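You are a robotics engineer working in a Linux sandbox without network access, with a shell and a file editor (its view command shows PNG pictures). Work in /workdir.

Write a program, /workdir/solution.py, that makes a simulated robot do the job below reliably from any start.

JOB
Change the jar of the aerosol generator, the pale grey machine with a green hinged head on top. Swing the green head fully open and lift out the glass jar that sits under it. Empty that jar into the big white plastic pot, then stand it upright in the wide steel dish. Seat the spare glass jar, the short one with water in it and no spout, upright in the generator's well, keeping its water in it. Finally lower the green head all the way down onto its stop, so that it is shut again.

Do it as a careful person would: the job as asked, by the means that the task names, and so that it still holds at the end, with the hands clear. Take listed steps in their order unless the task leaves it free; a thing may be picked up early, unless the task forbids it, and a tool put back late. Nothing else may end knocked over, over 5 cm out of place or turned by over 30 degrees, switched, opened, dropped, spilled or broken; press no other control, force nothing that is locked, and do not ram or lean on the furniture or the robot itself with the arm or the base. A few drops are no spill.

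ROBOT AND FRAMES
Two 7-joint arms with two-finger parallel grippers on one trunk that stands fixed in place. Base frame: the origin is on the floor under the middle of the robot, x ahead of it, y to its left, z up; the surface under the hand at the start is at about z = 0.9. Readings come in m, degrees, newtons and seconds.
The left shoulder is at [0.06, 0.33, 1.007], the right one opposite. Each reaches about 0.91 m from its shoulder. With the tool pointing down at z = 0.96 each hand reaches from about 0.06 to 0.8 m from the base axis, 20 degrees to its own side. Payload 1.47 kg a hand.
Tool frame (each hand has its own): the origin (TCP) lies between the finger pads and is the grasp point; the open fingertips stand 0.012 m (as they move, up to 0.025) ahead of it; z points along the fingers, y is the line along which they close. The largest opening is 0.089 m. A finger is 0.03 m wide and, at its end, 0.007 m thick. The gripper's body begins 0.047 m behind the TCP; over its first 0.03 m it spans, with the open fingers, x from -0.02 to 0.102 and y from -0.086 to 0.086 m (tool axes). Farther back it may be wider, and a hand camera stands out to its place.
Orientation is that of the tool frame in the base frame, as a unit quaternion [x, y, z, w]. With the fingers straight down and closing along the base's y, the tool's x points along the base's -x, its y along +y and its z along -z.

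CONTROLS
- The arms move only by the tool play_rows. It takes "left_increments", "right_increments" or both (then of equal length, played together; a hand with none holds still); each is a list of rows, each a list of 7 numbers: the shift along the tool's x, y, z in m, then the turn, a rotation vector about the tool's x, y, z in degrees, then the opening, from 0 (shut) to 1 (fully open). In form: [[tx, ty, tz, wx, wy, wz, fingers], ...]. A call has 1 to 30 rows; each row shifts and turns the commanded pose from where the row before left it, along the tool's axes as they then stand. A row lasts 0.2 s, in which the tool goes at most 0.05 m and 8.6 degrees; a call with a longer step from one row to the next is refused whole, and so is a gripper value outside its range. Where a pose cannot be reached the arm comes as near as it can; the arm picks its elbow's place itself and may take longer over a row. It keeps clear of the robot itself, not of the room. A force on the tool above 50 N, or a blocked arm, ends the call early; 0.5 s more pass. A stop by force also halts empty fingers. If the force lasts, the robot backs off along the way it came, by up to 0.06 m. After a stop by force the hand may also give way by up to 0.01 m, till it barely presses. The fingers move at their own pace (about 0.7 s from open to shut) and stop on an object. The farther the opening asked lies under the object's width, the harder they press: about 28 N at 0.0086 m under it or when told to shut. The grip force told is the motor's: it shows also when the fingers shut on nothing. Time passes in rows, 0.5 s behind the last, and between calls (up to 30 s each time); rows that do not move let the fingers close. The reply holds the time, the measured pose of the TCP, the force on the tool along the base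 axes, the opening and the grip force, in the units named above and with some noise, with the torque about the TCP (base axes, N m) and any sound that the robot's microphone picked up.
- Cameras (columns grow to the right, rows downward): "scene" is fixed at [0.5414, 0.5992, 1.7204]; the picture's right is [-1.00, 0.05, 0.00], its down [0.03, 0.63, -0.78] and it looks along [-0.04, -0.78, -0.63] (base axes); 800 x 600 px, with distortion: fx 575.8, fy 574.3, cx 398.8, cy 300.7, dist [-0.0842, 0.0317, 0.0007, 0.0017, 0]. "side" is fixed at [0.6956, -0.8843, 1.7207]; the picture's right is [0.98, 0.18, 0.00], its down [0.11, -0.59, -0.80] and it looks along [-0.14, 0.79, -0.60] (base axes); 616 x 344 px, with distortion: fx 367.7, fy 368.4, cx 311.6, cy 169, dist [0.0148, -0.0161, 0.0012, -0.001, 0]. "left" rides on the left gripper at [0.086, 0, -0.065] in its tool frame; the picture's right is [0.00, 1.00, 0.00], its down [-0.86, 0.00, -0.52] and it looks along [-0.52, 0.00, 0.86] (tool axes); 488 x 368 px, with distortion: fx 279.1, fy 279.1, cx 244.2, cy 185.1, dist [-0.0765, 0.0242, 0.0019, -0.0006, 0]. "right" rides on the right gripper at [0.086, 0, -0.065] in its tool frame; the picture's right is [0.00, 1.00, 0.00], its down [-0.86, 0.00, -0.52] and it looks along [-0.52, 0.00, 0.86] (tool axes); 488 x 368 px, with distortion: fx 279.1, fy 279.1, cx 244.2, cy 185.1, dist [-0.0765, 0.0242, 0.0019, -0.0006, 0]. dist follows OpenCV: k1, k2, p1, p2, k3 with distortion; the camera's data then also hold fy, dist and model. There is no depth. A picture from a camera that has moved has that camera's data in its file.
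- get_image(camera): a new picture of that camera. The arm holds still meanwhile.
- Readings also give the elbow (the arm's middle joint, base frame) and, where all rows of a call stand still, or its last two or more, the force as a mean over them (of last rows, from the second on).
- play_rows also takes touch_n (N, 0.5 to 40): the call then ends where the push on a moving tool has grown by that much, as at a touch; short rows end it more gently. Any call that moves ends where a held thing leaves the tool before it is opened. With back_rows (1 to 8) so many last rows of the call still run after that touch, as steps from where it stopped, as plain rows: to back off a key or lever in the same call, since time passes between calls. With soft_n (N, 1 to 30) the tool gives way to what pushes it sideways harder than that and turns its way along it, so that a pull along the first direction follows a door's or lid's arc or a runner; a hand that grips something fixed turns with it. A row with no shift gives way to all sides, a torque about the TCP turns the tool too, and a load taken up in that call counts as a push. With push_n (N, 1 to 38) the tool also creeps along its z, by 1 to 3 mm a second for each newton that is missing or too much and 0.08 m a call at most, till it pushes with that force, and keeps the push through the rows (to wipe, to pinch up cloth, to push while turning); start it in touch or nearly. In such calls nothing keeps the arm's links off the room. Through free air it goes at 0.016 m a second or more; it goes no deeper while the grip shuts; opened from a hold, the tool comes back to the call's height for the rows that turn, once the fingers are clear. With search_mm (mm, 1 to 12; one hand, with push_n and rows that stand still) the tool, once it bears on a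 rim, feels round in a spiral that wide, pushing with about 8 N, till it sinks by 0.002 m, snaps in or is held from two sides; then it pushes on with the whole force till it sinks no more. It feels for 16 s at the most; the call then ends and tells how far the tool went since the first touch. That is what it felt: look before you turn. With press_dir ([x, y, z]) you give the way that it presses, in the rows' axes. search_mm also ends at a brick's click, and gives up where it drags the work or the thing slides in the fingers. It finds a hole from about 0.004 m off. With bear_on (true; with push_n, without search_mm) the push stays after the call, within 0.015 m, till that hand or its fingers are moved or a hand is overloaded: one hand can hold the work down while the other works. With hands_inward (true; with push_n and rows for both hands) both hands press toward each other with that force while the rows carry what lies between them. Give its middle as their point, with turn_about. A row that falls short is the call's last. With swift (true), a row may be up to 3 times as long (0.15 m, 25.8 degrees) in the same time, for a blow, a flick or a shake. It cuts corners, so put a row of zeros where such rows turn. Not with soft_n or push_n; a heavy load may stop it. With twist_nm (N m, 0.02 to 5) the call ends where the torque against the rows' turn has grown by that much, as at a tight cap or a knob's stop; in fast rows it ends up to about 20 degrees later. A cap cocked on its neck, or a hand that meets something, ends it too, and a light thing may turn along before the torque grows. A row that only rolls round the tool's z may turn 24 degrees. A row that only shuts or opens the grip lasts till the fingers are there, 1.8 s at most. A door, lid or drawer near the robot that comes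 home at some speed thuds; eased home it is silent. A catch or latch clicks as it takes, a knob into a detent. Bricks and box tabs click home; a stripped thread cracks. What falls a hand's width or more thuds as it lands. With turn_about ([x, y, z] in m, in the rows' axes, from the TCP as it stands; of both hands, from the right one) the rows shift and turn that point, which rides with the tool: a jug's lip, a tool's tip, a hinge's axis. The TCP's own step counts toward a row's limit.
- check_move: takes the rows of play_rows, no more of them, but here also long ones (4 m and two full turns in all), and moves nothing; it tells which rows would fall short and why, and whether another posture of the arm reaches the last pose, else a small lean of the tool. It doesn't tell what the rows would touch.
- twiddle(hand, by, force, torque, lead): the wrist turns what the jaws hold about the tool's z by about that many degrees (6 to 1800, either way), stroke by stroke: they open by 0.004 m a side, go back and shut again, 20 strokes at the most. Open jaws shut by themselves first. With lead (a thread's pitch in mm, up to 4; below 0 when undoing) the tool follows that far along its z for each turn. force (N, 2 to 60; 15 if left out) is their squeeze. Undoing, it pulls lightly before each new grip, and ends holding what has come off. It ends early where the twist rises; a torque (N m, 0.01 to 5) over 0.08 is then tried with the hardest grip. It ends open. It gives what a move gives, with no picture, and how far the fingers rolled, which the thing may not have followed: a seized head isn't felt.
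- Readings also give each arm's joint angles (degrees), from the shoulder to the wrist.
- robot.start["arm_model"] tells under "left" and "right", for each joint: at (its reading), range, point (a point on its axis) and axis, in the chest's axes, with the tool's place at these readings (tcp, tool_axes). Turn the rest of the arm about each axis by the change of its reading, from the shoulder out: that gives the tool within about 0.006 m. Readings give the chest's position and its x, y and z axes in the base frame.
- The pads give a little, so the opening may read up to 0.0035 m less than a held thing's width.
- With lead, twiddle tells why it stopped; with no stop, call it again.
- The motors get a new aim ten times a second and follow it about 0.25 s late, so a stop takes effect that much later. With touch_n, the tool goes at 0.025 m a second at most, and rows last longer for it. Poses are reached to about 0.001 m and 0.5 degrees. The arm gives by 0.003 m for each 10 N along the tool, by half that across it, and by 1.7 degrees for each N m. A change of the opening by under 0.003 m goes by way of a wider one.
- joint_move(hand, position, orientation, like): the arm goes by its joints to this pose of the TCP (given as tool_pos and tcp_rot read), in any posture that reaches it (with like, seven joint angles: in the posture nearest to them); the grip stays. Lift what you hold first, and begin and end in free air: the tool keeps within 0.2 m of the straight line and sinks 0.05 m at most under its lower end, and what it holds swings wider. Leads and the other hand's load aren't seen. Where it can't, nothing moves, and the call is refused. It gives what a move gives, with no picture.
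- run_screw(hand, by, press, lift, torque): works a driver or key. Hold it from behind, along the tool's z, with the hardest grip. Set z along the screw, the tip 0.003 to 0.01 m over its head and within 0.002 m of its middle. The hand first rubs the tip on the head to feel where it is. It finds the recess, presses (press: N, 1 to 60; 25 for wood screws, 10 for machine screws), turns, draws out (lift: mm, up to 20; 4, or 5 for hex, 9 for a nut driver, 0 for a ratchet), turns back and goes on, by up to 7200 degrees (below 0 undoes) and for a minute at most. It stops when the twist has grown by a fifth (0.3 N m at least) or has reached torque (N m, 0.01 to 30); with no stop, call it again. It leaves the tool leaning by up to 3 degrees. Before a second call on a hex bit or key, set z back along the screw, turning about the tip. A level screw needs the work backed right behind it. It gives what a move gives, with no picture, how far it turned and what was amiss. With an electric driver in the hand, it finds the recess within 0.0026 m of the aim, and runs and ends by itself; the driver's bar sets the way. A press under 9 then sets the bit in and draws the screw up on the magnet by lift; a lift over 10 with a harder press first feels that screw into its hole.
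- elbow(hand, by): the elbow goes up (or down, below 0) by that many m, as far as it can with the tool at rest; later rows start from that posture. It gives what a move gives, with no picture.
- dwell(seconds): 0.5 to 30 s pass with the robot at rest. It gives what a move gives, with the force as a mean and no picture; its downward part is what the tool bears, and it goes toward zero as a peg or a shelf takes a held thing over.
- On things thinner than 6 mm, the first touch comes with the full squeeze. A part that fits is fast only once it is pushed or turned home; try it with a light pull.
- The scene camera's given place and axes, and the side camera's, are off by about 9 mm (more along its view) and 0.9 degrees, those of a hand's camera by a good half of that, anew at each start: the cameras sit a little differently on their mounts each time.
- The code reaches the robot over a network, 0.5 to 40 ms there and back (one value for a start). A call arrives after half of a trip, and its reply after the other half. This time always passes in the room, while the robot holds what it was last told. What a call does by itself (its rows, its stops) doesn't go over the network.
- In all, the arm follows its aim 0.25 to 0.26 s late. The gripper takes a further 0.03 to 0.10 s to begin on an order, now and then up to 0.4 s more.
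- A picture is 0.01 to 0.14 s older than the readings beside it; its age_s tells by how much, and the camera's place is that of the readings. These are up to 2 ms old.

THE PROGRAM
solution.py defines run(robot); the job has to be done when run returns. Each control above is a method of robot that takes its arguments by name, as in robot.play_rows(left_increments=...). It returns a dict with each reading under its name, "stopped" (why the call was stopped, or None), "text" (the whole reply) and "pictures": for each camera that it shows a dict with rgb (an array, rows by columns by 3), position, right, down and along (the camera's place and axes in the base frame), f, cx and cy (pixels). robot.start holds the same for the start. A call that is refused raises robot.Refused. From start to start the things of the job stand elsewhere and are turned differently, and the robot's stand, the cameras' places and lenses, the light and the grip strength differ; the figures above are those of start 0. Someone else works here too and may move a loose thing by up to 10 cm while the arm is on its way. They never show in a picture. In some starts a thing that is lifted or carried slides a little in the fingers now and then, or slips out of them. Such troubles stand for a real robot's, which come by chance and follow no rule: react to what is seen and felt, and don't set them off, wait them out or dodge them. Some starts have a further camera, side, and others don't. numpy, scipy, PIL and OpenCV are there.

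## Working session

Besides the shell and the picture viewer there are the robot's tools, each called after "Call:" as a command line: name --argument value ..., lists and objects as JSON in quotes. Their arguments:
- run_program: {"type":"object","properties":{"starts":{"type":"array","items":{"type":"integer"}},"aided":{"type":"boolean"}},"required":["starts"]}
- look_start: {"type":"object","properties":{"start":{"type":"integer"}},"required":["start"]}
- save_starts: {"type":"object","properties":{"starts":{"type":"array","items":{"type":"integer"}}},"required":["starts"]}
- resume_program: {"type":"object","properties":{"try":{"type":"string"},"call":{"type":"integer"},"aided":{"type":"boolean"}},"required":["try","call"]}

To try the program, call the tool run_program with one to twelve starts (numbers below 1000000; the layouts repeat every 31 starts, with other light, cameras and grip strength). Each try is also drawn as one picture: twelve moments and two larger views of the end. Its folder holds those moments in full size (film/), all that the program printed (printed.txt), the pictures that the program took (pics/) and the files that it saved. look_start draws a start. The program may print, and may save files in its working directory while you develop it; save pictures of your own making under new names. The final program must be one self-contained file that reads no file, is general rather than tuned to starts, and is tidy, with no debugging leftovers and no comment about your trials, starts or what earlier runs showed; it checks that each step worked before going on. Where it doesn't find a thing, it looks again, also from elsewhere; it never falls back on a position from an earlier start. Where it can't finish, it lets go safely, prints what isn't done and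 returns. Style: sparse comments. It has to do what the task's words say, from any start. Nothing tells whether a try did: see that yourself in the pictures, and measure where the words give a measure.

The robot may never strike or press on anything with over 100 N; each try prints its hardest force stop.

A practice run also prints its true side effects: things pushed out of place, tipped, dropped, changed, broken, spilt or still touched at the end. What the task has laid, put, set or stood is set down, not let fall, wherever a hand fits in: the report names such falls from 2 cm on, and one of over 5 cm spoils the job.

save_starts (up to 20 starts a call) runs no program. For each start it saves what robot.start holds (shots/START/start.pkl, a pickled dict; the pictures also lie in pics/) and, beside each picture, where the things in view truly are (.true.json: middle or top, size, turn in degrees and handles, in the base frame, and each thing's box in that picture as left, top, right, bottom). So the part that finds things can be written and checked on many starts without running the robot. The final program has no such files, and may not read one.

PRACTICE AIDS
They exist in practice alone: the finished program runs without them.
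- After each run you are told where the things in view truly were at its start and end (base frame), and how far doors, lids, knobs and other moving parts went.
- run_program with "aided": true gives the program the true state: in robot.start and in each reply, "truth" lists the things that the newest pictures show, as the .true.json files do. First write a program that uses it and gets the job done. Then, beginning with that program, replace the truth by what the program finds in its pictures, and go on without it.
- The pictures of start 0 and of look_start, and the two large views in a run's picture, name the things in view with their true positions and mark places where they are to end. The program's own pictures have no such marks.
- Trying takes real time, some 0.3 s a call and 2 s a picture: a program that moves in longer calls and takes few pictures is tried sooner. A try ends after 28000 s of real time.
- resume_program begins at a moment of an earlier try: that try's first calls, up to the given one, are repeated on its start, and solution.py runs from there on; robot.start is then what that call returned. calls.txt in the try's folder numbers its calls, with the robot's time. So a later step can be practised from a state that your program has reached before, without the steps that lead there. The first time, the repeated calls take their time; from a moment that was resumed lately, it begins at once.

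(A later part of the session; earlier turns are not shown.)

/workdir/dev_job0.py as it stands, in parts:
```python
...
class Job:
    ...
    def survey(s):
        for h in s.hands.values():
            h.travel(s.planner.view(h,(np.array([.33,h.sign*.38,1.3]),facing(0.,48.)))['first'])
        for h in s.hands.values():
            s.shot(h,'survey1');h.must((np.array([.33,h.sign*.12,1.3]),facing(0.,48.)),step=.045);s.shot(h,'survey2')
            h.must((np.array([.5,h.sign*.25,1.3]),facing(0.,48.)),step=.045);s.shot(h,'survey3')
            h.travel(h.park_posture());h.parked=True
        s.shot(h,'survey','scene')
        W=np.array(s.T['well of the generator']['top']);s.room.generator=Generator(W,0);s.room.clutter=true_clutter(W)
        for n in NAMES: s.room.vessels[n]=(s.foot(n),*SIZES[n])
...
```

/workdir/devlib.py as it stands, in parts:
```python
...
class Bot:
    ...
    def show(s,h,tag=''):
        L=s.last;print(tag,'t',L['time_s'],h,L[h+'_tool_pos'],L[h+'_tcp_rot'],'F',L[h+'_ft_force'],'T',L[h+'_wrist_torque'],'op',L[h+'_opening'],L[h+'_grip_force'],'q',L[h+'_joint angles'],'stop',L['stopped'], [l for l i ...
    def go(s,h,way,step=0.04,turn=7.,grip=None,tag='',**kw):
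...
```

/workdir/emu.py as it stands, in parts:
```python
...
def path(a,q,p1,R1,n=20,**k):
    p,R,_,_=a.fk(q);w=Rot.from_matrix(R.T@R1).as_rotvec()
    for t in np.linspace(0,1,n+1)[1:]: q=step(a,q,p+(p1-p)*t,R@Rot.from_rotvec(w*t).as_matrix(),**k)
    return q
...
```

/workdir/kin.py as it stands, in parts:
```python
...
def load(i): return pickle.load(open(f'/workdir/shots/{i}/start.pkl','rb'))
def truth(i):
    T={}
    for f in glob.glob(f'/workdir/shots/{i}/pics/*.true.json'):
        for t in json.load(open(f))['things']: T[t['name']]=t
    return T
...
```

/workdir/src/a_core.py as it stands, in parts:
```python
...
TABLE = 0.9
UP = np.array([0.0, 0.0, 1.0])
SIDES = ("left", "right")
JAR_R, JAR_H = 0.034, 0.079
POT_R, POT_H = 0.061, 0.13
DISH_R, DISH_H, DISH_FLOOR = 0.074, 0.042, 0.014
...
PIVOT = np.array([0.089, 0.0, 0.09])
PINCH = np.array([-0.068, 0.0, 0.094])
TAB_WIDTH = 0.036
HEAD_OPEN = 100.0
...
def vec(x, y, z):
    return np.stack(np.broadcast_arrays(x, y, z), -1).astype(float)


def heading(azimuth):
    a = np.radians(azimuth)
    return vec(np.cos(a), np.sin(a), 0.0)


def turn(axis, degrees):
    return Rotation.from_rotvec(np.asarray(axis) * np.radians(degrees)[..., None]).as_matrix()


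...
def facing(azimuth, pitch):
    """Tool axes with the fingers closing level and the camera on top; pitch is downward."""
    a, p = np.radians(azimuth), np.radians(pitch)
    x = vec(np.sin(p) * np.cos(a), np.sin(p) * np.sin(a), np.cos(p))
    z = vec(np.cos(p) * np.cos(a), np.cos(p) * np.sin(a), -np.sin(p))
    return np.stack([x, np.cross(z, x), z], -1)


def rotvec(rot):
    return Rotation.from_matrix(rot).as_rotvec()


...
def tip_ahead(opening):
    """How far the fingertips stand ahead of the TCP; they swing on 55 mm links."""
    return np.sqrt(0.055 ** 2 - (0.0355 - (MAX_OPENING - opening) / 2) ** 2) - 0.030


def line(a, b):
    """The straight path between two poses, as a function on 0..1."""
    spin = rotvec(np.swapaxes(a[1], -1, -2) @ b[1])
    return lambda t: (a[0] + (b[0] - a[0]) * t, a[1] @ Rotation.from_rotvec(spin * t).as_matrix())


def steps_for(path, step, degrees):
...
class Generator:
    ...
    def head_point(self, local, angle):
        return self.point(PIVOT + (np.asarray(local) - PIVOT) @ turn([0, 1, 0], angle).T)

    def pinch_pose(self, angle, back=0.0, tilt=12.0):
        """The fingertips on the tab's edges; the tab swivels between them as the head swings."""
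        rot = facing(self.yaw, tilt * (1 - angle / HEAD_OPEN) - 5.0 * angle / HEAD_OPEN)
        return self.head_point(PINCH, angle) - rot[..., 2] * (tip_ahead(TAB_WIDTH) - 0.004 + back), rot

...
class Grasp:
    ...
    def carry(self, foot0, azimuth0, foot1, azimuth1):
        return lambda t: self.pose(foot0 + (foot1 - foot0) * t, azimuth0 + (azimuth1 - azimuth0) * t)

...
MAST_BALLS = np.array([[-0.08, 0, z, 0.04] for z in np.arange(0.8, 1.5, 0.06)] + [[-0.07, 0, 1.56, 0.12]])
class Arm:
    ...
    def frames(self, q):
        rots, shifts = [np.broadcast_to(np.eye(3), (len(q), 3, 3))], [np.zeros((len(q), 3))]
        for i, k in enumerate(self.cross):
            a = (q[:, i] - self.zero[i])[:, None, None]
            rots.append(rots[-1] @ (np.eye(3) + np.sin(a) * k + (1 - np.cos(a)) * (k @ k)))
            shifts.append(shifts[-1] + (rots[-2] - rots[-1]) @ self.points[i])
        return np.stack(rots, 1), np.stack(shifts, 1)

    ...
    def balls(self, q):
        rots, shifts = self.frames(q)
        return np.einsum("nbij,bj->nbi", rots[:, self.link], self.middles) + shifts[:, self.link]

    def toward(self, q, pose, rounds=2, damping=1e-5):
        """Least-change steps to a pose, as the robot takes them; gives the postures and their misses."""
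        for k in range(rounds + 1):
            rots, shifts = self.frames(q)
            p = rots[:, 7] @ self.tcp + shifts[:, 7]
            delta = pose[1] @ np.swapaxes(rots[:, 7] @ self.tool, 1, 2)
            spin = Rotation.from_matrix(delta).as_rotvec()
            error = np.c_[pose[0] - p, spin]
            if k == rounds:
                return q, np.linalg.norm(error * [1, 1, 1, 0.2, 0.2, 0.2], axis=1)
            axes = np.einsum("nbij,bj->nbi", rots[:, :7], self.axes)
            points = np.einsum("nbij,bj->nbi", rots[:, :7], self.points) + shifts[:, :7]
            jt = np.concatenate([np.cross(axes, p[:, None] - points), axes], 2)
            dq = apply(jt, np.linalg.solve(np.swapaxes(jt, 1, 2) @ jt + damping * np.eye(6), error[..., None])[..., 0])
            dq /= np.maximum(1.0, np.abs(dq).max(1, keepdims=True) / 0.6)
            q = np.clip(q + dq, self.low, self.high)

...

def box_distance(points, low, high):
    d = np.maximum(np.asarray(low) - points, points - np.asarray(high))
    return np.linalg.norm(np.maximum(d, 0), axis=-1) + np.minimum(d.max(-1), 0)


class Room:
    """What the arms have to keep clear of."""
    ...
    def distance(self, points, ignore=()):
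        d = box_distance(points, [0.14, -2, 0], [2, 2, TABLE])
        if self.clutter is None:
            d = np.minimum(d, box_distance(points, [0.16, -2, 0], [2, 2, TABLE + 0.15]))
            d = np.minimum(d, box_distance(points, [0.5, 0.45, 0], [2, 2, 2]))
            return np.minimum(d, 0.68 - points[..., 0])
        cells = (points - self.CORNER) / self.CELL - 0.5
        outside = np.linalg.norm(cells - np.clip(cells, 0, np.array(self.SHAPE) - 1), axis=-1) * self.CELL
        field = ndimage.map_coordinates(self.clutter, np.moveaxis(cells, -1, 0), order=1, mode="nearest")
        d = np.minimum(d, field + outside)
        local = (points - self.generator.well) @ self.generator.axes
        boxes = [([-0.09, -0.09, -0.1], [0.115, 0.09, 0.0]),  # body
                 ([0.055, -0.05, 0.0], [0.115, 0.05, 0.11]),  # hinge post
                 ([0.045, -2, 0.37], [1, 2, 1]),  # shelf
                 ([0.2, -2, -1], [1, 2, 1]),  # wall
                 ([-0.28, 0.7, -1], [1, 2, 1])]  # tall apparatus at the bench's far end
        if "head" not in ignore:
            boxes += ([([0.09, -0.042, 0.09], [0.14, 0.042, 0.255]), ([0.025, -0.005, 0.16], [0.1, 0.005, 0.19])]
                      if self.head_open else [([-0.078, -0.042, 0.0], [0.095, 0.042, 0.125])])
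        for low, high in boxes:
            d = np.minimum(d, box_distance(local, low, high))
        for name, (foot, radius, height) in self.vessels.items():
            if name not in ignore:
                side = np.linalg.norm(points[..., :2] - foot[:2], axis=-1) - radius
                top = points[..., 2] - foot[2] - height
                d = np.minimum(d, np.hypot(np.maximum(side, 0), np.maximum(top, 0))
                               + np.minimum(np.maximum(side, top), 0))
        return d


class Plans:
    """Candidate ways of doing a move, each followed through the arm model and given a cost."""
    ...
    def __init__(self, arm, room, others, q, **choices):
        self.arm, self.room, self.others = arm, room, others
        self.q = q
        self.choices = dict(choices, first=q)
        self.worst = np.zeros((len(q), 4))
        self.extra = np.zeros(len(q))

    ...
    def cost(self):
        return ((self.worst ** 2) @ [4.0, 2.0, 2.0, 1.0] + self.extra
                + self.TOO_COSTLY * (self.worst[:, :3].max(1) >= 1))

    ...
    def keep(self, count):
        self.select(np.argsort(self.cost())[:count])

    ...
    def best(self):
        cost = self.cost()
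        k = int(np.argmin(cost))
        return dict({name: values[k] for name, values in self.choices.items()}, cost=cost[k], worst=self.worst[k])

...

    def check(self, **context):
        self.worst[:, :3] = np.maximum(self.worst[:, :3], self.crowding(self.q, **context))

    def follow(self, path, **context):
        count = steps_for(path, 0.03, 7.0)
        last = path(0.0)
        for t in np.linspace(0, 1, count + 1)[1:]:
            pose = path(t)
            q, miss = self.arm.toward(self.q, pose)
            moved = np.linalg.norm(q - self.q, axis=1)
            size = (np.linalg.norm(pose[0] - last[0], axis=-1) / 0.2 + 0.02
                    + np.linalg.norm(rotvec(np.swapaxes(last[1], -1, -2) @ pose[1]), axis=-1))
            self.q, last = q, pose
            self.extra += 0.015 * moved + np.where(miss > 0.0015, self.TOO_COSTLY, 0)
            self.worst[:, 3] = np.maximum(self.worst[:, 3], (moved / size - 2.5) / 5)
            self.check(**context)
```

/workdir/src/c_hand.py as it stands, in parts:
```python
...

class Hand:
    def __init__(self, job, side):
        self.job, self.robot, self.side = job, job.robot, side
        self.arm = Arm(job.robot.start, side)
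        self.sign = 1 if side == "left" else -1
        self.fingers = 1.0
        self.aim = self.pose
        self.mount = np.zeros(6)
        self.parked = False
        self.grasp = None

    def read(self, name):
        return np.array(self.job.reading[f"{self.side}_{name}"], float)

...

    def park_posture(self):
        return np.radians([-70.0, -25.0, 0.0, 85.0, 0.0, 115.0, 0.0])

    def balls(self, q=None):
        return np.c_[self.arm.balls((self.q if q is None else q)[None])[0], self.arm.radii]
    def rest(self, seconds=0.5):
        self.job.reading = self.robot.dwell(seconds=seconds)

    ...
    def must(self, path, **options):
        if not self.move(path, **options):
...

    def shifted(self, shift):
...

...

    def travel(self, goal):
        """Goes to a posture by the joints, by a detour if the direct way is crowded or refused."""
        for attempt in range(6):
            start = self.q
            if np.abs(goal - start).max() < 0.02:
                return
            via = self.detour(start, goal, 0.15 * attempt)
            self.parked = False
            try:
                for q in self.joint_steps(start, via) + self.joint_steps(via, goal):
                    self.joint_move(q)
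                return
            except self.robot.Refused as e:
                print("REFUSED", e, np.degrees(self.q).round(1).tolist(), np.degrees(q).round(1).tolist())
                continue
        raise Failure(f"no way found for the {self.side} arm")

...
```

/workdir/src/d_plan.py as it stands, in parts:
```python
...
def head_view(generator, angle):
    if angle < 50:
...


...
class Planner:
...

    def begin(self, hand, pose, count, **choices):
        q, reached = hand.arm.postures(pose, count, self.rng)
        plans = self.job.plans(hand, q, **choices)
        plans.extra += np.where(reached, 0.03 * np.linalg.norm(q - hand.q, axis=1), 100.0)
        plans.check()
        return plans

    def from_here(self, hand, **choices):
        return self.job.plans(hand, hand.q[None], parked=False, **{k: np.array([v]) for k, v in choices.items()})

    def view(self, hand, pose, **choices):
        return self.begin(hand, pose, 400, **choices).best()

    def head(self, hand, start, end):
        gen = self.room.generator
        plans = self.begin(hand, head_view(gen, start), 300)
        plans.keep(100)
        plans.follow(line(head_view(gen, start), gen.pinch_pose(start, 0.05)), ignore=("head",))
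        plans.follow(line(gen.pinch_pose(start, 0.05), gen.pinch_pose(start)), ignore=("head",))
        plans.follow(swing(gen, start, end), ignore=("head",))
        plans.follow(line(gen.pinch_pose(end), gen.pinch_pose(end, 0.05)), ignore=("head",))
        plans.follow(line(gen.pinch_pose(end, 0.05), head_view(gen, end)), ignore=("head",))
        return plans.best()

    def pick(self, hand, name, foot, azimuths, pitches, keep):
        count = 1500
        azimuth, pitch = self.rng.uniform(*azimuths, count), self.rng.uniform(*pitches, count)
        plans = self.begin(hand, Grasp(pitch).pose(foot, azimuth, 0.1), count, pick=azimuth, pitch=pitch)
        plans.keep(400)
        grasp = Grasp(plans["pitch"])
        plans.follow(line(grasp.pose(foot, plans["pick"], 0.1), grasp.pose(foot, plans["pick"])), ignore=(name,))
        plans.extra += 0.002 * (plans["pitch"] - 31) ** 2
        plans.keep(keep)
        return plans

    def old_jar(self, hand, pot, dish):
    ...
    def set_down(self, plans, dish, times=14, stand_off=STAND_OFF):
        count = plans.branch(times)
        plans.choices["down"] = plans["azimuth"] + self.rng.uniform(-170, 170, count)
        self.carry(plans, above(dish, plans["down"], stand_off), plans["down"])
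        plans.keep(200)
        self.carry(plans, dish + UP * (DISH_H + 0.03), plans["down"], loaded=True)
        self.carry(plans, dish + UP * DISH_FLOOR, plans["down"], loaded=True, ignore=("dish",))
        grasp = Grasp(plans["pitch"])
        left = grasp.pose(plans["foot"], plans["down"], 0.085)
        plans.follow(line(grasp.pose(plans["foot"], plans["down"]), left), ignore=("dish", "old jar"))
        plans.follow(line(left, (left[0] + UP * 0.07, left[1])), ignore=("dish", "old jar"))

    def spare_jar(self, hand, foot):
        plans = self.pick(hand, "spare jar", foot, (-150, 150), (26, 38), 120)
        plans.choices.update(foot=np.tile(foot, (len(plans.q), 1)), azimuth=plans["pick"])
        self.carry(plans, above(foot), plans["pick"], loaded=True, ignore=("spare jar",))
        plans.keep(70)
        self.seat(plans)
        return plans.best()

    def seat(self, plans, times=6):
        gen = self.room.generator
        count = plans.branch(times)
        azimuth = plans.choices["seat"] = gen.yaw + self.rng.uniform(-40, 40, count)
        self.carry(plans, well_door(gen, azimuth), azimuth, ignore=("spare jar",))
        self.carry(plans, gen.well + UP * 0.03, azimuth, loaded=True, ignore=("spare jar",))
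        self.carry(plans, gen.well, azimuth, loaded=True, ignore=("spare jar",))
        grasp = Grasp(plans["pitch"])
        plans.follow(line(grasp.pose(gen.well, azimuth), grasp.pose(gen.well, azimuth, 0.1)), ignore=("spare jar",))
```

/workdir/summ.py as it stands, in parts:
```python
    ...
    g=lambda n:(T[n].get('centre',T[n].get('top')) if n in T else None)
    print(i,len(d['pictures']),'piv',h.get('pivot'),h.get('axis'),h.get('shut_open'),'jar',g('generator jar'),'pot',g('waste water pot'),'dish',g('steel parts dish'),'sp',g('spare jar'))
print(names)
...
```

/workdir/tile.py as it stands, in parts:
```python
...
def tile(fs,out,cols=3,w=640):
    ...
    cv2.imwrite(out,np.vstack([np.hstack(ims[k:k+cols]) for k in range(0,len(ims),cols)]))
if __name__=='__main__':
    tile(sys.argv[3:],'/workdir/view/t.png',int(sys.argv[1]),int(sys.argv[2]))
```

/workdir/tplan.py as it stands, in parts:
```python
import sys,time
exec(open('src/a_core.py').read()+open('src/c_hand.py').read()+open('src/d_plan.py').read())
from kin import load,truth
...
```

```bash
cd /workdir; python3 - <<'EOF'
s=open('src/a_core.py').read()
a=s.index("    def toward(self, q, pose");b=s.index("def box_distance")
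s=s[:a]+'''    def rates(self, q):
        """The tool's pose, how each joint moves it, and how each joint lifts the elbow."""
        rots, shifts = self.frames(q)
        p = rots[:, 7] @ self.tcp + shifts[:, 7]
        axes = np.einsum("nbij,bj->nbi", rots[:, :7], self.axes)
        points = np.einsum("nbij,bj->nbi", rots[:, :7], self.points) + shifts[:, :7]
        lift = np.cross(axes, points[:, 3:4] - points)[..., 2] * (np.arange(7) < 3)
        return (p, rots[:, 7] @ self.tool), np.concatenate([np.cross(axes, p[:, None] - points), axes], 2), lift

    @staticmethod
    def least_change(rates, motion):
        square = np.swapaxes(rates, 1, 2) @ rates + 1e-5 * np.eye(6)
        return (rates @ np.linalg.solve(square, motion[..., None]))[..., 0]

    def toward(self, q, pose, rounds=2):
        """Least-change steps to a pose, as the robot takes them; gives the postures and their misses."""
        for k in range(rounds + 1):
            (p, rot), rates, _ = self.rates(q)
            error = np.c_[pose[0] - p, rotvec(pose[1] @ np.swapaxes(rot, 1, 2))]
            if k == rounds:
                return q, np.linalg.norm(error * [1, 1, 1, 0.2, 0.2, 0.2], axis=1)
            dq = self.least_change(rates, error)
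            q = np.clip(q + dq / np.maximum(1.0, np.abs(dq).max(1, keepdims=True) / 0.6), self.low, self.high)

    def raising(self, q):
        """The postures on the way to the highest elbow, with the tool at rest."""
        pose, step, last = self.pose(q), np.full((len(q), 1), 0.35), np.zeros_like(q)
        for _ in range(10):
            _, rates, lift = self.rates(q)
            way = lift - self.least_change(rates, np.einsum("nj,njk->nk", lift, rates))
            way /= np.linalg.norm(way, axis=1, keepdims=True) + 1e-9
            step = np.where((way * last).sum(1, keepdims=True) < 0, step / 2, step)
            q, last = self.toward(q + way * step, pose, 1)[0], way
            yield q


'''+s[b:]
s=s.replace('''def rotvec(rot):
    return Rotation.from_matrix(rot).as_rotvec()
''','''def rotvec(rot):
    return Rotation.from_matrix(rot).as_rotvec()
''')
s=s.replace("PINCH = np.array([-0.068, 0.0, 0.094])","PINCH = np.array([-0.064, 0.0, 0.094])")
s=s.replace('''        return self.head_point(PINCH, angle) - rot[..., 2] * (tip_ahead(TAB_WIDTH) - 0.004 + back), rot''','''        depth = 0.004 - 0.001 * angle / HEAD_OPEN
        return self.head_point(PINCH, angle) + rot @ [0.009, 0, depth - tip_ahead(TAB_WIDTH) - back], rot''')
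s=s.replace('''    def follow(self, path, **context):
        count = steps_for(path, 0.03, 7.0)''','''    def raise_elbow(self, **context):
        start = self.q
        for k, self.q in enumerate(self.arm.raising(start)):
            if k % 3 == 0:
                self.check(**context)
        self.extra += 0.03 * np.linalg.norm(self.q - start, axis=1)

    def follow(self, path, stride=1.0, **context):
        count = steps_for(path, 0.03 * stride, 7.0 * stride)''')
open('src/a_core.py','w').write(s)
EOF
python3 - <<'EOF'
exec(open('/workdir/src/a_core.py').read())
import time
R=Rotation.random(1500).as_matrix()
t=time.time();[rotvec(R) for _ in range(10)];print((time.time()-t)/10)
import scipy;print(scipy.__version__)
EOF
```

```text
0.001055002212524414
1.16.1
```

```bash
cd /workdir; python3 - <<'EOF'
s=open('src/c_hand.py').read()
s=s[:s.index("    def travel(self, goal):")]+'''    def raise_elbow(self):
        self.job.reading = self.robot.elbow(hand=self.side, by=0.3)
        if self.job.reading["stopped"]:
            self.aim = self.pose

    def travel(self, plan):
        self.parked = False
        for name in ("via", "entry"):
            self.must((plan[name], plan[name + " axes"]), step=0.045, degrees=8.0)
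            self.raise_elbow()
        if plan["descent"]:
            self.must(self.shifted(-UP * plan["descent"]))
'''
s=s.replace('''    def park_posture(self):
        return np.radians([-70.0, -25.0, 0.0, 85.0, 0.0, 115.0, 0.0])

''','').replace("class Hand:\n","class Hand:\n    PARKED = np.radians([-70.0, -25.0, 0.0, 85.0, 0.0, 115.0, 0.0])\n\n")
open('src/c_hand.py','w').write(s)
s=open('src/d_plan.py').read()
a=s.index("    def begin(self");b=s.index("    def from_here")
s=s[:a]+'''    def begin(self, hand, goal, count, descent=0.0, parked=True, **choices):
        """Ways to the goal poses by a random waypoint, with the elbow raised there and over the goal."""
        entry = np.broadcast_to(goal[0] + UP * descent, (count, 3)), np.broadcast_to(goal[1], (count, 3, 3))
        p, rot = line(hand.aim, entry)(0.5)
        noise = self.rng.normal(size=(count, 5)) * self.rng.uniform(0, 1, (count, 1))
        p[:, 2] = np.maximum(p[:, 2], self.rng.uniform(1.12, 1.3, count))
        via = p + noise[:, :3] * [0.1, 0.12, 0.03], turn(UP, noise[:, 3] * 150) @ rot @ turn([0, 1, 0], noise[:, 4] * 35)
        plans = self.job.plans(hand, np.tile(hand.q, (count, 1)), parked, descent=np.full(count, descent), **choices)
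        plans.choices.update({"via": via[0], "via axes": via[1], "entry": entry[0], "entry axes": entry[1]})
        plans.follow(line(hand.aim, via), 1.8, leaving=True)
        plans.keep(count * 2 // 3)
        plans.raise_elbow()
        plans.follow(line((plans["via"], plans["via axes"]), (plans["entry"], plans["entry axes"])), 1.8)
        plans.keep(count // 3)
        plans.raise_elbow()
        entry = plans["entry"], plans["entry axes"]
        plans.follow(line(entry, (entry[0] - UP * descent, entry[1])))
        return plans

    def park(self, hand):
        plans = self.begin(hand, hand.arm.pose(hand.PARKED[None]), 240, parked=False)
        plans.extra += 0.3 * np.linalg.norm(plans.q - hand.PARKED, axis=1)
        return plans.best()

'''+s[b:]
s=s.replace("return self.begin(hand, pose, 400, **choices).best()","return self.begin(hand, pose, 240, **choices).best()")
s=s.replace("        plans.keep(100)\n        plans.follow(line(head_view","        plans.follow(line(head_view")
s=s.replace("count, pick=azimuth, pitch=pitch)\n        plans.keep(400)","count, 0.1, pick=azimuth, pitch=pitch)")
s=s.replace("count = 1500","count = 1200")
s=s.replace('''        plans.keep(400)
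        self.carry(plans, pour_foot''','''        plans.keep(400)
        plans.raise_elbow(loaded=True)
        self.carry(plans, pour_foot''')
s=s.replace('''        plans.keep(200)
''','''        plans.keep(200)
        plans.raise_elbow(loaded=True)
''')
s=s.replace('''azimuth, ignore=("spare jar",))
        self.carry(plans, gen.well + UP * 0.03''','''azimuth, ignore=("spare jar",))
        plans.raise_elbow(loaded=True)
        self.carry(plans, gen.well + UP * 0.03''')
s=s.replace("self.job.plans(hand, hand.q[None], parked=False, **","self.job.plans(hand, hand.q[None], False, **")
open('src/d_plan.py','w').write(s)
s=open('src/a_core.py').read()
s=s.replace('''    def check(self, **context):
        self.worst[:, :3] = np.maximum(self.worst[:, :3], self.crowding(self.q, **context))
''','''    def check(self, allowed=0.0, **context):
        crowding = self.crowding(self.q, **context)
        self.worst[:, :3] = np.maximum(self.worst[:, :3], np.where(crowding > allowed, crowding, 0))
''')
s=s.replace('''    def follow(self, path, stride=1.0, **context):
''','''    def follow(self, path, stride=1.0, leaving=False, **context):
        """With `leaving`, nearness that is there already isn't counted while it fades."""
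        allowed = self.crowding(self.q[:1], **context) + 0.02 if leaving else 0.0
''').replace('''            self.check(**context)
'''if 0 else '''/ 5)
            self.check(**context)''','''/ 5)
            self.check(allowed * (t < 1), **context)''')
s=s.replace('''        self.choices = dict(choices, first=q)''','''        self.choices = choices''')
s=s.replace("cost=cost[k], worst=self.worst[k])","cost=cost[k], worst=self.worst[k], q=self.q[k])")
s=s.replace('''            d = np.minimum(d, box_distance(points, [0.16, -2, 0], [2, 2, TABLE + 0.15]))
            d = np.minimum(d, box_distance(points, [0.5, 0.45, 0], [2, 2, 2]))
            return np.minimum(d, 0.68 - points[..., 0])
        cells = (points - self.CORNER) / self.CELL - 0.5
        outside = np.linalg.norm(cells - np.clip(cells, 0, np.array(self.SHAPE) - 1), axis=-1) * self.CELL
        field = ndimage.map_coordinates(self.clutter, np.moveaxis(cells, -1, 0), order=1, mode="nearest")
        d = np.minimum(d, field + outside)
''','''            d = np.minimum(d, box_distance(points, [0.22, -2, 0], [2, 2, TABLE + 0.15]))
            d = np.minimum(d, 0.68 - points[..., 0])
        else:
            cells = (points - self.CORNER) / self.CELL - 0.5
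            outside = np.linalg.norm(cells - np.clip(cells, 0, np.array(self.SHAPE) - 1), axis=-1) * self.CELL
            field = ndimage.map_coordinates(self.clutter, np.moveaxis(cells, -1, 0), order=1, mode="nearest")
            d = np.minimum(d, field + outside)
        if self.generator is None:
            return np.minimum(d, 0.45 - points[..., 0] + np.maximum(0.35 - np.abs(points[..., 1]), 0))
''')
open('src/a_core.py','w').write(s)
EOF
cat > tplan.py <<'EOF'
import sys,time
exec(open('src/a_core.py').read()+open('src/c_hand.py').read()+open('src/d_plan.py').read())
from kin import load,truth
np.set_printoptions(precision=2,suppress=True,linewidth=200)
def true_clutter(W):
    g=np.stack(np.meshgrid(*[np.arange(n) for n in Room.SHAPE],indexing='ij'),-1)*Room.CELL+Room.CORNER+Room.CELL/2-W*[1,1,0]
    occ=np.zeros(Room.SHAPE,bool)
    for x,y,r,z in[(-.205,.29,.038,.995),(-.185,.4,.03,.96),(-.225,.505,.03,.925),(-.065,.28,.042,1.045),(.045,.37,.055,1.17),(-.125,-.15,.025,.98),(-.21,-.47,.06,1),(-.19,-.565,.06,1),(-.185,-.38,.06,1),(.13,.12,.04,1.12),(.1,.25,.03,1.15)]:
        occ|=(np.hypot(g[...,0]-x,g[...,1]-y)<r)&(g[...,2]<z)
    occ|=box_distance(g,[-.06,-.42,0],[.12,-.21,1.03])<0
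    occ|=box_distance(g,[-.08,.47,0],[.2,.7,1.25])<0
    return (ndimage.distance_transform_edt(~occ)*Room.CELL-Room.CELL/2).astype(np.float32)
class R_: pass
class J:
    def __init__(s,i):
        s.robot=R_();s.robot.start=load(i);s.reading=dict(s.robot.start);s.rng=np.random.default_rng(0);s.room=Room()
        s.hands={h:Hand(s,h) for h in SIDES}
    def other(s,hand): return s.hands['left' if hand.side=='right' else 'right']
    def plans(s,hand,q,parked=True,**c):
        o=s.other(hand)
        return Plans(hand.arm,s.room,np.r_[o.balls(o.PARKED if parked else None),MAST_BALLS],q,**c)
    def put(s,h,q):
        s.reading[h.side+'_joint angles']=np.degrees(q);p,r=h.arm.pose(q[None]);h.aim=p[0],r[0]
def show(tag,b):
    return '%s %.1f %s %s q%s'%(tag,b['cost'],b['worst'].round(1),' '.join('%s%d'%(k[:2],b[k]) for k in('pitch','pick','pour','aside','down','seat') if k in b),np.degrees(b['q']).astype(int))
if __name__=='__main__':
  jig=float(sys.argv[1])
  for i in map(int,sys.argv[2:]):
    j=J(i);T=truth(i);rng=np.random.default_rng(i+int(jig*1000));f=lambda n:np.array(T[n]['centre'][:2]+[.9])
    W=np.array(T['well of the generator']['top']);j.room.generator=Generator(W,0)
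    P=Planner(j);t=time.time();out=[]
    for h in sorted(j.hands.values(),key=lambda h:-abs(h.aim[0][1])):
        b=P.park(h);out.append(show('park'+h.side[0],b));j.put(h,b['q']);h.parked=True
    j.room.clutter=true_clutter(W)
    base=[f('waste water pot'),f('steel parts dish'),f('spare jar')];rad=[POT_R,DISH_R,JAR_R]
    while jig:
        k=rng.integers(3);n=base[k]+heading(rng.uniform(0,360))*jig
        if n[0]-rad[k]*.6>W[0]-.555 and all(np.linalg.norm(n-base[m])>rad[k]+rad[m]+.02 for m in range(3) if m!=k) and j.room.distance((n+UP*.09)[None])[0]>rad[k]*.9: base[k]=n;break
    pot,dish,sp=base
    j.room.vessels={'pot':(pot,POT_R,POT_H),'dish':(dish,DISH_R,DISH_H),'spare jar':(sp,JAR_R,JAR_H),'old jar':(W,JAR_R,JAR_H)}
    def both(tag,fn):
        r={h:fn(h) for h in j.hands.values() if np.linalg.norm((W-h.arm.shoulder)[:2])<.86};h=min(r,key=lambda h:r[h]['cost']+.15*h.parked);o=j.other(h)
        if not o.parked: b=P.park(o);out.append(show('park'+o.side[0],b));j.put(o,b['q']);o.parked=True
        out.append(show(tag+h.side[0],r[h]));j.put(h,r[h]['q']);h.parked=False
    both('open',lambda h:P.head(h,0,100));j.room.head_open=True
    both('old',lambda h:P.old_jar(h,pot,dish));j.room.vessels['old jar']=(dish,JAR_R,JAR_H)
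    both('spare',lambda h:P.spare_jar(h,sp));j.room.vessels['spare jar']=(W,JAR_R,JAR_H)
    both('shut',lambda h:P.head(h,100,0))
    bad=[o for o in out if float(o.split()[1])>1.8]
    print(i,W[:2],pot[:2],dish[:2],sp[:2],'t%d'%(time.time()-t),' '.join(o.split()[0]+o.split()[1] for o in out),*['\n     '+o for o in bad],flush=True)
EOF
(OMP_NUM_THREADS=1 python3 tplan.py 0 0 1 2 4 5 6 7 8 9 10 11 12 13 14 15 > /tmp/a.txt 2>&1 &  OMP_NUM_THREADS=1 python3 tplan.py 0 16 17 18 19 20 21 22 23 24 25 26 27 28 29 30 > /tmp/b.txt 2>&1; wait); cat /tmp/a.txt /tmp/b.txt
```

```text
0 [ 0.76 -0.09] [ 0.4 -0.4] [ 0.34 -0.04] [0.45 0.12] t20 parkr0.1 parkl0.1 openr0.2 oldr0.4 sparer0.1 shutr0.1
1 [0.76 0.01] [ 0.36 -0.47] [0.29 0.03] [0.45 0.4 ] t21 parkl0.1 parkr0.1 openl0.2 parkl0.1 oldr0.6 sparer0.1 parkr0.1 shutl0.2
2 [0.81 0.16] [ 0.36 -0.14] [0.41 0.09] [0.54 0.34] t11 parkr0.1 parkl0.1 openl8.2 oldl0.3 sparel0.1 shutl8.2 
     openl 8.2 [0.  0.  0.  0.2]  q[  -7   17   24   85 -121   19  116] 
     shutl 8.2 [0.  0.  0.  0.2]  q[ 12  -3   1 113 -71  13  77]
4 [ 0.7  -0.04] [ 0.28 -0.48] [ 0.27 -0.05] [0.55 0.13] t18 parkl0.1 parkr0.1 openr0.2 oldr0.9 sparer0.1 shutr0.1
5 [0.81 0.16] [ 0.42 -0.17] [0.38 0.1 ] [0.56 0.32] t7 parkr0.1 parkl0.1 openl8.2 oldl0.3 sparel0.1 shutl8.2 
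     openl 8.2 [0.  0.  0.  0.2]  q[  -7   16   24   85 -121   19  116] 
     shutl 8.2 [0.  0.  0.  0.3]  q[ 13  -3   1 113 -71  13  77]
6 [ 0.7  -0.24] [ 0.31 -0.59] [ 0.29 -0.28] [0.3  0.02] t7 parkl0.1 parkr0.1 openr9.0 oldr0.2 sparer0.2 shutr0.9 
     openr 9.0 [0.  0.  0.5 0.5]  q[  23   -6  -15  108 -140   12  140]
7 [0.7  0.26] [ 0.33 -0.13] [0.29 0.11] [0.29 0.39] t7 parkr0.1 parkl0.1 openl8.5 oldl0.4 sparel0.2 shutl0.1 
     openl 8.5 [0.  0.1 0.  0.5]  q[-84 -24  75 125 -19 -31  41]
8 [ 0.7  -0.04] [ 0.23 -0.45] [0.25 0.06] [0.54 0.12] t15 parkr0.1 parkl0.1 openr0.2 oldr1.2 sparer0.1 shutr0.1
9 [0.76 0.11] [ 0.4  -0.24] [0.32 0.13] [0.46 0.51] t14 parkr0.1 parkl0.1 openl0.2 oldl0.4 sparel0.2 shutl0.1
10 [ 0.81 -0.14] [ 0.42 -0.45] [ 0.36 -0.15] [0.51 0.24] t8 parkl0.1 parkr0.1 openr8.2 oldr0.2 sparer0.1 shutr16.2 
     openr 8.2 [0.  0.  0.  0.2]  q[ -13   19   35   85 -120   24  111] 
     shutr 16.2 [0.  0.  0.  0.3]  q[ 17  -1   0 111 -72  16  79]
11 [0.81 0.16] [ 0.43 -0.14] [0.34 0.1 ] [0.41 0.34] t11 parkr0.1 parkl0.1 openl8.2 oldl0.4 sparel0.1 shutl8.2 
     openl 8.2 [0.  0.  0.  0.2]  q[  -7   17   24   85 -121   19  116] 
     shutl 8.2 [0.  0.  0.  0.3]  q[ 13  -3   0 113 -71  13  77]
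12 [0.81 0.16] [ 0.34 -0.13] [0.35 0.17] [0.58 0.36] t11 parkr0.1 parkl0.1 openl8.2 oldl0.4 sparel0.2 shutl8.2 
     openl 8.2 [0.  0.  0.  0.2]  q[  -7   17   25   85 -121   19  116] 
     shutl 8.2 [0.  0.  0.  0.3]  q[ 12  -3   1 113 -71  13  77]
13 [0.7  0.11] [ 0.23 -0.03] [0.23 0.3 ] [0.32 0.12] t23 parkr0.1 parkl0.1 openl0.2 parkl0.1 oldr0.5 sparer0.2 parkr0.1 shutl0.3
14 [ 0.7  -0.14] [ 0.24 -0.42] [ 0.33 -0.07] [0.24 0.08] t19 parkl0.1 parkr0.1 openr0.2 oldr0.2 sparer0.5 shutr0.1
15 [0.7  0.16] [ 0.33 -0.14] [0.25 0.11] [0.27 0.5 ] t21 parkr0.1 parkl0.1 openl0.2 oldl0.3 sparel0.2 shutl0.1
16 [0.76 0.11] [ 0.28 -0.06] [0.3  0.18] [0.29 0.44] t20 parkr0.1 parkl0.1 openl0.2 oldl0.3 sparel0.2 shutl0.2
17 [0.7  0.16] [ 0.35 -0.15] [0.32 0.09] [0.47 0.33] t21 parkr0.1 parkl0.1 openl0.2 oldl0.4 parkl0.0 sparer0.2 parkr0.1 shutl0.2
18 [0.76 0.06] [ 0.38 -0.39] [ 0.38 -0.13] [0.3  0.25] t21 parkr0.1 parkl0.1 openl0.2 oldl0.2 sparel0.1 shutl0.1
19 [ 0.7  -0.14] [ 0.29 -0.58] [ 0.25 -0.01] [ 0.3  -0.18] t16 parkl0.1 parkr0.1 openr0.2 oldr0.8 parkr0.1 sparel0.2 parkl0.1 shutr0.2
20 [ 0.7  -0.14] [ 0.24 -0.58] [ 0.27 -0.15] [0.27 0.17] t15 parkl0.1 parkr0.1 openr0.2 oldr0.4 sparer0.2 shutr0.1
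21 [0.7  0.06] [ 0.26 -0.15] [0.24 0.06] [0.21 0.26] t15 parkr0.1 parkl0.1 openl0.2 parkl0.1 oldr0.4 sparer0.2 shutr0.1
22 [ 0.7  -0.34] [ 0.33 -0.56] [ 0.32 -0.28] [ 0.25 -0.06] t7 parkl0.1 parkr0.1 openr16.2 oldr0.3 sparer0.1 shutr0.1 
     openr 16.2 [0.  0.  0.  0.1]  q[ 60  -5 -58 127   5 -31 -10]
23 [0.7  0.16] [ 0.24 -0.09] [0.35 0.08] [0.2  0.35] t15 parkr0.1 parkl0.1 openl0.2 parkl0.1 oldr0.4 sparer1.1 parkr0.1 shutl0.2
24 [0.7  0.16] [ 0.32 -0.14] [0.25 0.12] [0.28 0.44] t21 parkr0.1 parkl0.1 openl0.2 oldl0.4 sparel0.2 shutl0.1
25 [0.76 0.16] [ 0.35 -0.12] [0.3  0.18] [0.54 0.29] t21 parkr0.1 parkl0.1 openl0.2 oldl0.4 sparel0.2 shutl0.1
26 [0.76 0.01] [ 0.35 -0.47] [ 0.38 -0.12] [0.26 0.17] t21 parkr0.1 parkl0.1 openl0.2 parkl0.1 oldr0.3 sparer0.2 parkr0.1 shutl0.2
27 [0.81 0.11] [ 0.45 -0.12] [0.36 0.06] [0.47 0.3 ] t11 parkr0.1 parkl0.1 openl16.3 oldl0.4 sparel0.1 shutl16.3 
     openl 16.3 [0.  0.  0.  0.3]  q[ -24   27   57   85 -122   34  103] 
     shutl 16.3 [0.  0.  0.  0.4]  q[ 22   0   0 109 -72  20  80]
28 [0.76 0.11] [ 0.33 -0.13] [0.34 0.08] [0.42 0.49] t21 parkr0.1 parkl0.1 openl0.2 oldl0.3 sparel0.2 shutl0.1
29 [0.81 0.11] [ 0.41 -0.16] [0.34 0.24] [0.68 0.29] t10 parkr0.1 parkl0.1 openl16.3 oldl0.3 sparel0.1 shutl16.3 
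     openl 16.3 [0.  0.  0.  0.3]  q[ -27   29   62   85 -123   36  101] 
     shutl 16.3 [0.  0.  0.  0.4]  q[ 22   0   0 109 -72  20  80]
30 [0.76 0.21] [ 0.28 -0.08] [0.3  0.16] [0.39 0.37] t10 parkr0.1 parkl0.1 openl8.4 oldl0.4 sparel0.1 shutl16.3 
     openl 8.4 [0.  0.  0.  0.5]  q[  -1    4   11   97 -133   13  133] 
     shutl 16.3 [0.  0.  0.  0.4]  q[  34   -3   -4  108  113  -29 -103]
```

```bash
cd /workdir; cat > /tmp/t1.py <<'EOF'
import sys;sys.path.insert(0,'/workdir')
exec(open('tplan.py').read().split("if __name__")[0])
for i,side in((2,'left'),(22,'right'),(27,'left'),(7,'left')):
    j=J(i);T=truth(i);W=np.array(T['well of the generator']['top']);g=j.room.generator=Generator(W,0);j.room.clutter=true_clutter(W);P=Planner(j)
    h=j.hands[side];j.put(h,h.PARKED)
    pl=P.begin(h,head_view(g,0),300);pl.keep(1);q=pl.q;print(i,np.degrees(q).round())
    pl.follow(line(head_view(g,0),g.pinch_pose(0)));q=pl.q
    for a in range(0,101,10):
        for k in range(5): q,m=h.arm.toward(q,g.pinch_pose(a-(4-k)*2*(a>0)),3)
        print('  ',a,np.degrees(q[0]).round(),(m*1000).round(1),np.linalg.svd(h.arm.rates(q)[1][0])[1][-1].round(3))
EOF
python3 /tmp/t1.py
```

```text
2 [[ 10.  -3.   4. 113. -72.  14.  78.]]
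   0 [  10.   11.    6.  105. -130.   20.  134.] [0.] 0.12
   10 [  10.   10.    6.  103. -128.   19.  132.] [0.] 0.117
   20 [   9.   10.    5.  100. -127.   19.  129.] [0.] 0.113
   30 [   9.   11.    5.   96. -125.   18.  127.] [0.] 0.109
   40 [   9.   14.    5.   91. -124.   17.  125.] [0.] 0.103
   50 [   9.   17.    5.   85. -123.   16.  123.] [0.] 0.097
   60 [   9.   21.    5.   78. -121.   15.  121.] [0.] 0.089
   70 [   8.   27.    5.   70. -120.   14.  119.] [0.] 0.079
   80 [   8.   33.    5.   61. -118.   13.  115.] [0.] 0.066
   90 [   7.   41.    6.   50. -114.   12.  110.] [0.] 0.05
   100 [   6.   53.    9.   34. -107.   11.   99.] [0.] 0.029
22 [[ -4. -28.   8. 144.  33.  -2. -28.]]
   0 [ 54.  -7. -52. 145.   4. -39.  -8.] [0.] 0.06
   10 [ 53. -10. -49. 144.   8. -38. -13.] [0.] 0.064
   20 [ 52. -10. -48. 141.   9. -36. -15.] [0.] 0.065
   30 [ 52.  -9. -49. 137.   9. -35. -14.] [0.] 0.062
   40 [ 54.  -7. -51. 133.   6. -34. -10.] [0.] 0.057
   50 [ 55.  -2. -56. 128.  -1. -33.  -1.] [0.] 0.049
   60 [ 52.   5. -58. 122. -10. -33.  13.] [0.] 0.054
   70 [ 45.  12. -55. 115. -17. -34.  23.] [0.] 0.072
   80 [ 39.  18. -52. 108. -19. -35.  30.] [0.] 0.089
   90 [ 33.  24. -49. 101. -19. -36.  35.] [0.] 0.1
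   100 [ 29.  31. -47.  94. -18. -37.  38.] [0.] 0.107
27 [[-20.   0.  41. 109. -73.  20.  81.]]
   0 [ -16.   16.   41.  104. -123.   31.  121.] [0.] 0.141
   10 [ -16.   15.   41.  102. -122.   30.  119.] [0.] 0.138
   20 [ -16.   15.   41.   99. -121.   30.  117.] [0.] 0.135
   30 [ -15.   17.   41.   96. -120.   29.  115.] [0.] 0.131
   40 [ -15.   19.   41.   91. -120.   29.  112.] [0.] 0.126
   50 [ -13.   23.   41.   85. -120.   30.  109.] [0.] 0.12
   60 [ -11.   28.   40.   78. -121.   30.  106.] [0.] 0.112
   70 [  -9.   34.   40.   70. -123.   29.  103.] [0.] 0.1
   80 [  -6.   40.   40.   60. -124.   28.  100.] [0.] 0.083
   90 [  -2.   48.   40.   48. -125.   27.   95.] [0.] 0.06
   100 [   6.   63.   43.   25. -122.   22.   81.] [0.] 0.012
7 [[  6. -26.  -4. 139. -60.   3.  59.]]
   0 [-83. -36.  75. 142. -25. -41.  52.] [0.] 0.102
   10 [-80. -35.  71. 141. -27. -39.  53.] [0.] 0.101
   20 [-80. -34.  69. 138. -28. -38.  53.] [0.] 0.101
   30 [-81. -33.  70. 134. -28. -36.  53.] [0.] 0.101
   40 [-85. -31.  73. 130. -27. -35.  52.] [0.] 0.102
   50 [-90. -30.  77. 125. -26. -34.  52.] [0.] 0.103
   60 [-98. -31.  84. 119. -25. -34.  52.] [0.] 0.105
   70 [-106.  -32.   91.  113.  -24.  -34.   53.] [0.] 0.109
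   80 [-115.  -35.   97.  107.  -22.  -34.   55.] [0.] 0.113
   90 [-123.  -39.  102.  100.  -20.  -35.   57.] [0.] 0.116
   100 [-129.  -44.  106.   93.  -17.  -35.   58.] [0.] 0.116
```

```bash
cd /workdir; python3 - <<'EOF'
s=open('src/a_core.py').read()
s=s.replace('''            q, miss = self.arm.toward(self.q, pose)
''','''            q, miss = self.arm.toward(self.q, pose)
            if np.mean(miss > 0.001) > 0.2:
                q, miss = self.arm.toward(q, pose, 3)
''').replace("np.where(miss > 0.0015, self.TOO_COSTLY, 0)","np.where(miss > 0.002, self.TOO_COSTLY, 0)")
open('src/a_core.py','w').write(s)
EOF
(OMP_NUM_THREADS=1 python3 tplan.py 0 2 6 7 10 > /tmp/a.txt 2>&1 &  OMP_NUM_THREADS=1 python3 tplan.py 0 22 27 29 30 > /tmp/b.txt 2>&1; wait); cat /tmp/a.txt /tmp/b.txt
```

```text
2 [0.81 0.16] [ 0.36 -0.14] [0.41 0.09] [0.54 0.34] t13 parkr0.1 parkl0.1 openl0.2 oldl0.3 sparel0.1 shutl0.2
6 [ 0.7  -0.24] [ 0.31 -0.59] [ 0.29 -0.28] [0.3  0.02] t12 parkl0.1 parkr0.1 openr0.5 oldr0.3 sparer0.2 shutr0.3
7 [0.7  0.26] [ 0.33 -0.13] [0.29 0.11] [0.29 0.39] t12 parkr0.1 parkl0.1 openl0.4 oldl0.4 sparel0.2 shutl0.1
10 [ 0.81 -0.14] [ 0.42 -0.45] [ 0.36 -0.15] [0.51 0.24] t12 parkl0.1 parkr0.1 openr0.2 oldr0.2 sparer0.1 shutr0.2
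22 [ 0.7  -0.34] [ 0.33 -0.56] [ 0.32 -0.28] [ 0.25 -0.06] t13 parkl0.1 parkr0.1 openr0.2 oldr0.3 sparer0.1 shutr0.1
27 [0.81 0.11] [ 0.45 -0.12] [0.36 0.06] [0.47 0.3 ] t12 parkr0.1 parkl0.1 openl0.3 oldl0.4 sparel0.1 shutl0.3
29 [0.81 0.11] [ 0.41 -0.16] [0.34 0.24] [0.68 0.29] t12 parkr0.1 parkl0.1 openl0.3 oldl0.3 sparel0.1 shutl0.7
30 [0.76 0.21] [ 0.28 -0.08] [0.3  0.16] [0.39 0.37] t12 parkr0.1 parkl0.1 openl0.3 oldl0.3 sparel0.1 shutl0.3
```

```bash
cd /workdir; cat > e5.py <<'EOF'

import pickle
class J:
    def __init__(s,robot):
        s.robot=robot;s.reading=robot.start;s.rng=np.random.default_rng(1);s.room=Room()
        s.hands={h:Hand(s,h) for h in SIDES};s.planner=Planner(s)
    def plans(s,hand,q,parked=True,**c):
        o=s.hands['left' if hand.side=='right' else 'right']
        return Plans(hand.arm,s.room,np.r_[o.balls(),MAST_BALLS],q,**c)
def run(robot):
    np.set_printoptions(precision=1,suppress=True,linewidth=200)
    j=J(robot);L=[];rng=j.rng;j.room.generator=Generator([.805,.16,1],0)
    l,r=j.hands['left'],j.hands['right']
    def go(h,p):
        t=j.reading['time_s'];h.travel(p);print(h.side,'%.1f'%p['cost'],np.degrees(p['q']),np.degrees(h.q),'%.1f'%(j.reading['time_s']-t),(h.pose[0]-h.aim[0])*1000)
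    for h in(r,l): go(h,j.planner.park(h))
    for h,o in((r,l),(l,r)):
      for rep in range(3):
        go(h,j.planner.view(h,(vec(rng.uniform(.25,.4),rng.uniform(-.1,.3)*h.sign,1.2),facing(rng.uniform(-120,120),32.))))
        for k in range(30):
            base=(o if k%2 else h).arm.shoulder
            goal=(base*[1,1,0]+heading(rng.uniform(-100,100))*rng.uniform(.05,.15)+UP*rng.uniform(.95,1.3),facing(h.azimuth+rng.uniform(-100,100),rng.uniform(25,38)))
            pth=line(h.aim,goal);poses=[pth(t) for t in np.linspace(0,1,31)]
            rows=[[*map(float,r0.T@(p1-p0)),*map(float,np.degrees(rotvec(r0.T@r1))),1.] for (p0,r0),(p1,r1) in zip(poses,poses[1:])]
            a=robot.check_move(**{h.side+'_increments':rows})
            L.append(('check',h.side,h.q,o.q,poses,{k:v for k,v in a.items() if k not in('truth','pictures')}))
      go(h,j.planner.park(h))
    pickle.dump(L,open('cm.pkl','wb'))
EOF
cat src/a_core.py src/c_hand.py src/d_plan.py e5.py > solution.py
```

```text
(no output)
```

Call:
run_program --starts '[2]' --aided true

```text
start 2: the program ran to its end; ended at 93 s after 220 calls; force stops 0; side effects: none; picture: runs/011_start2/film.png
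truly, at the start (base frame, m): generator head middle [0.824, 0.16, 1.091], turned to -0.0 degrees (shut 0.0, open 100.0); generator jar middle [0.805, 0.16, 1.039], turned -90.0 degrees; waste water pot middle [0.361, -0.141, 0.965], turned -137.0 degrees; steel parts dish middle [0.411, 0.093, 0.921], turned -99.0 degrees; spare jar middle [0.536, 0.336, 0.939], turned -131.0 degrees; well of the generator top [0.805, 0.16, 1.0], turned -90.0 degrees; absolute filter middle [0.595, -0.31, 0.95], turned -86.0 degrees; coarse filter middle [0.615, -0.405, 0.95], turned -99.0 degrees; clogged filter middle [0.62, -0.22, 0.95], turned -77.0 degrees
truly, at the end (base frame, m): generator head middle [0.824, 0.16, 1.091], turned to -0.0 degrees (shut 0.0, open 100.0); generator jar middle [0.805, 0.16, 1.039], turned -90.0 degrees; waste water pot middle [0.361, -0.141, 0.965], turned -137.0 degrees; steel parts dish middle [0.411, 0.093, 0.921], turned -99.0 degrees; spare jar middle [0.536, 0.336, 0.939], turned -131.0 degrees; well of the generator top [0.805, 0.16, 1.0], turned -90.0 degrees
truly, parts that move: generator head turns from 0 (shut) to 100 (open) degrees: -0 at the start, -0 to -0 on the way, -0 at the end; generator switch turns from -12 (shut) to 12 (open) degrees: -12 at the start, -12 to -12 on the way, -12 at the end; cleaner spray trigger turns from 0 (shut) to 20 (open) degrees: -0 at the start, -0 to -0 on the way, -0 at the end
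right 0.1 [-70.1 -25.    0.1  85.    0.  115.   -0. ] [-55.  -25.5  -8.2  85.   -4.4 115.1   5.4] 8.4 [-0.  -1.  -0.5]
left 0.1 [-70.1 -25.    0.1  85.    0.  115.   -0. ] [-36.9 -27.  -17.   84.5 -10.5 116.4  12.7] 11.1 [ 0.5 -0.4  0. ]
right 0.1 [ 78.  -56.3  -1.5 144.1 -51.8  59.8  65.5] [ 60.9 -57.5   7.  145.7 -38.7  50.2  56.1] 8.8 [-0.4 -0.1  0.2]
right 0.1 [  2.  -59.5   1.6 145.   52.6  64.3 -66.3] [ 14.3 -60.4  -3.9 146.4  44.   57.  -60. ] 6.5 [-1.4 -1.1 -0.2]
right 0.0 [ 49.1 -35.3   1.3 139.3  15.1  18.7 -16.4] [ 34.9 -36.1  13.3 137.8  34.7  22.3 -30.8] 5.4 [ 0.4 -1.1  0.3]
right 0.1 [-70. -25.  -0.  85.  -0. 115.   0.] [-41.  -26.8 -15.3  85.1  -8.9 115.7  10.9] 8.8 [-0.1 -0.9 -1.5]
left 0.1 [ -1.6 -29.5   0.7 124.   58.   92.1 -96.7] [  7.7 -29.8  -5.5 124.5  55.3  88.5 -94.5] 9.2 [ 0.3 -0.2  0.2]
left 0.2 [ 63.3   6.5  -5.7  83.4 -41.3 134.7 127.9] [-71.  -11.1 121.5  84.4 -36.7 129.9 121.7] 11.1 [ 0.3 -0.3 -0.3]
left 32.0 [-144.1   18.2  175.   116.2   57.6   74.5  -89.9] [-105.7   23.3  146.2  117.5   45.    64.1  -82.5] 11.9 [ 1.6  0.2 -0.4]
left 0.1 [-70. -25.  -0.  85.  -0. 115.   0.] [-115.3  -29.2   22.6   84.4   14.7  117.6  -17.7] 11.5 [ 0.7 -0.4 -0.4]
```

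```bash
cd /workdir; cat > /tmp/t2.py <<'EOF'
import sys;sys.path.insert(0,'/workdir')
exec(open('tplan.py').read().split("if __name__")[0])
import pickle,re,collections
L=pickle.load(open('runs/011_start2/cm.pkl','rb'))
print(L[0][5].keys());
for k in (0,1,3,5): print(L[k][5]['text'][:600]);print('--')
EOF
python3 /tmp/t2.py
```

```text
dict_keys(['stopped', 'text', 'right hand would fall short'])
right hand would fall short: row 27, 28, 29, 30 (row 27: the arm would meet the robot's body; short by 0.009 m and 2.0 degrees; no clear posture reaches the last pose from here)
--
right hand would fall short: row 16, 17, 18, 19, 20, 21, 22, 23, 24, 25, 26, 27, 28, 29, 30 (row 16: the arm would meet the other arm; short by 0.018 m and 2.0 degrees; no clear posture reaches the last pose from here)
--
right hand would fall short: row 17, 18, 19, 20, 21, 22, 23, 24, 25, 26, 27, 28, 29, 30 (row 17: the arm would meet the other arm; short by 0.004 m and 0.0 degrees; no clear posture reaches the last pose from here)
--
right hand would fall short: row 20, 21, 22, 23, 24, 25, 26, 27, 28, 29, 30 (row 20: the arm would meet the other arm; short by 0.015 m and 0.0 degrees; no clear posture reaches the last pose from here)
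--
```

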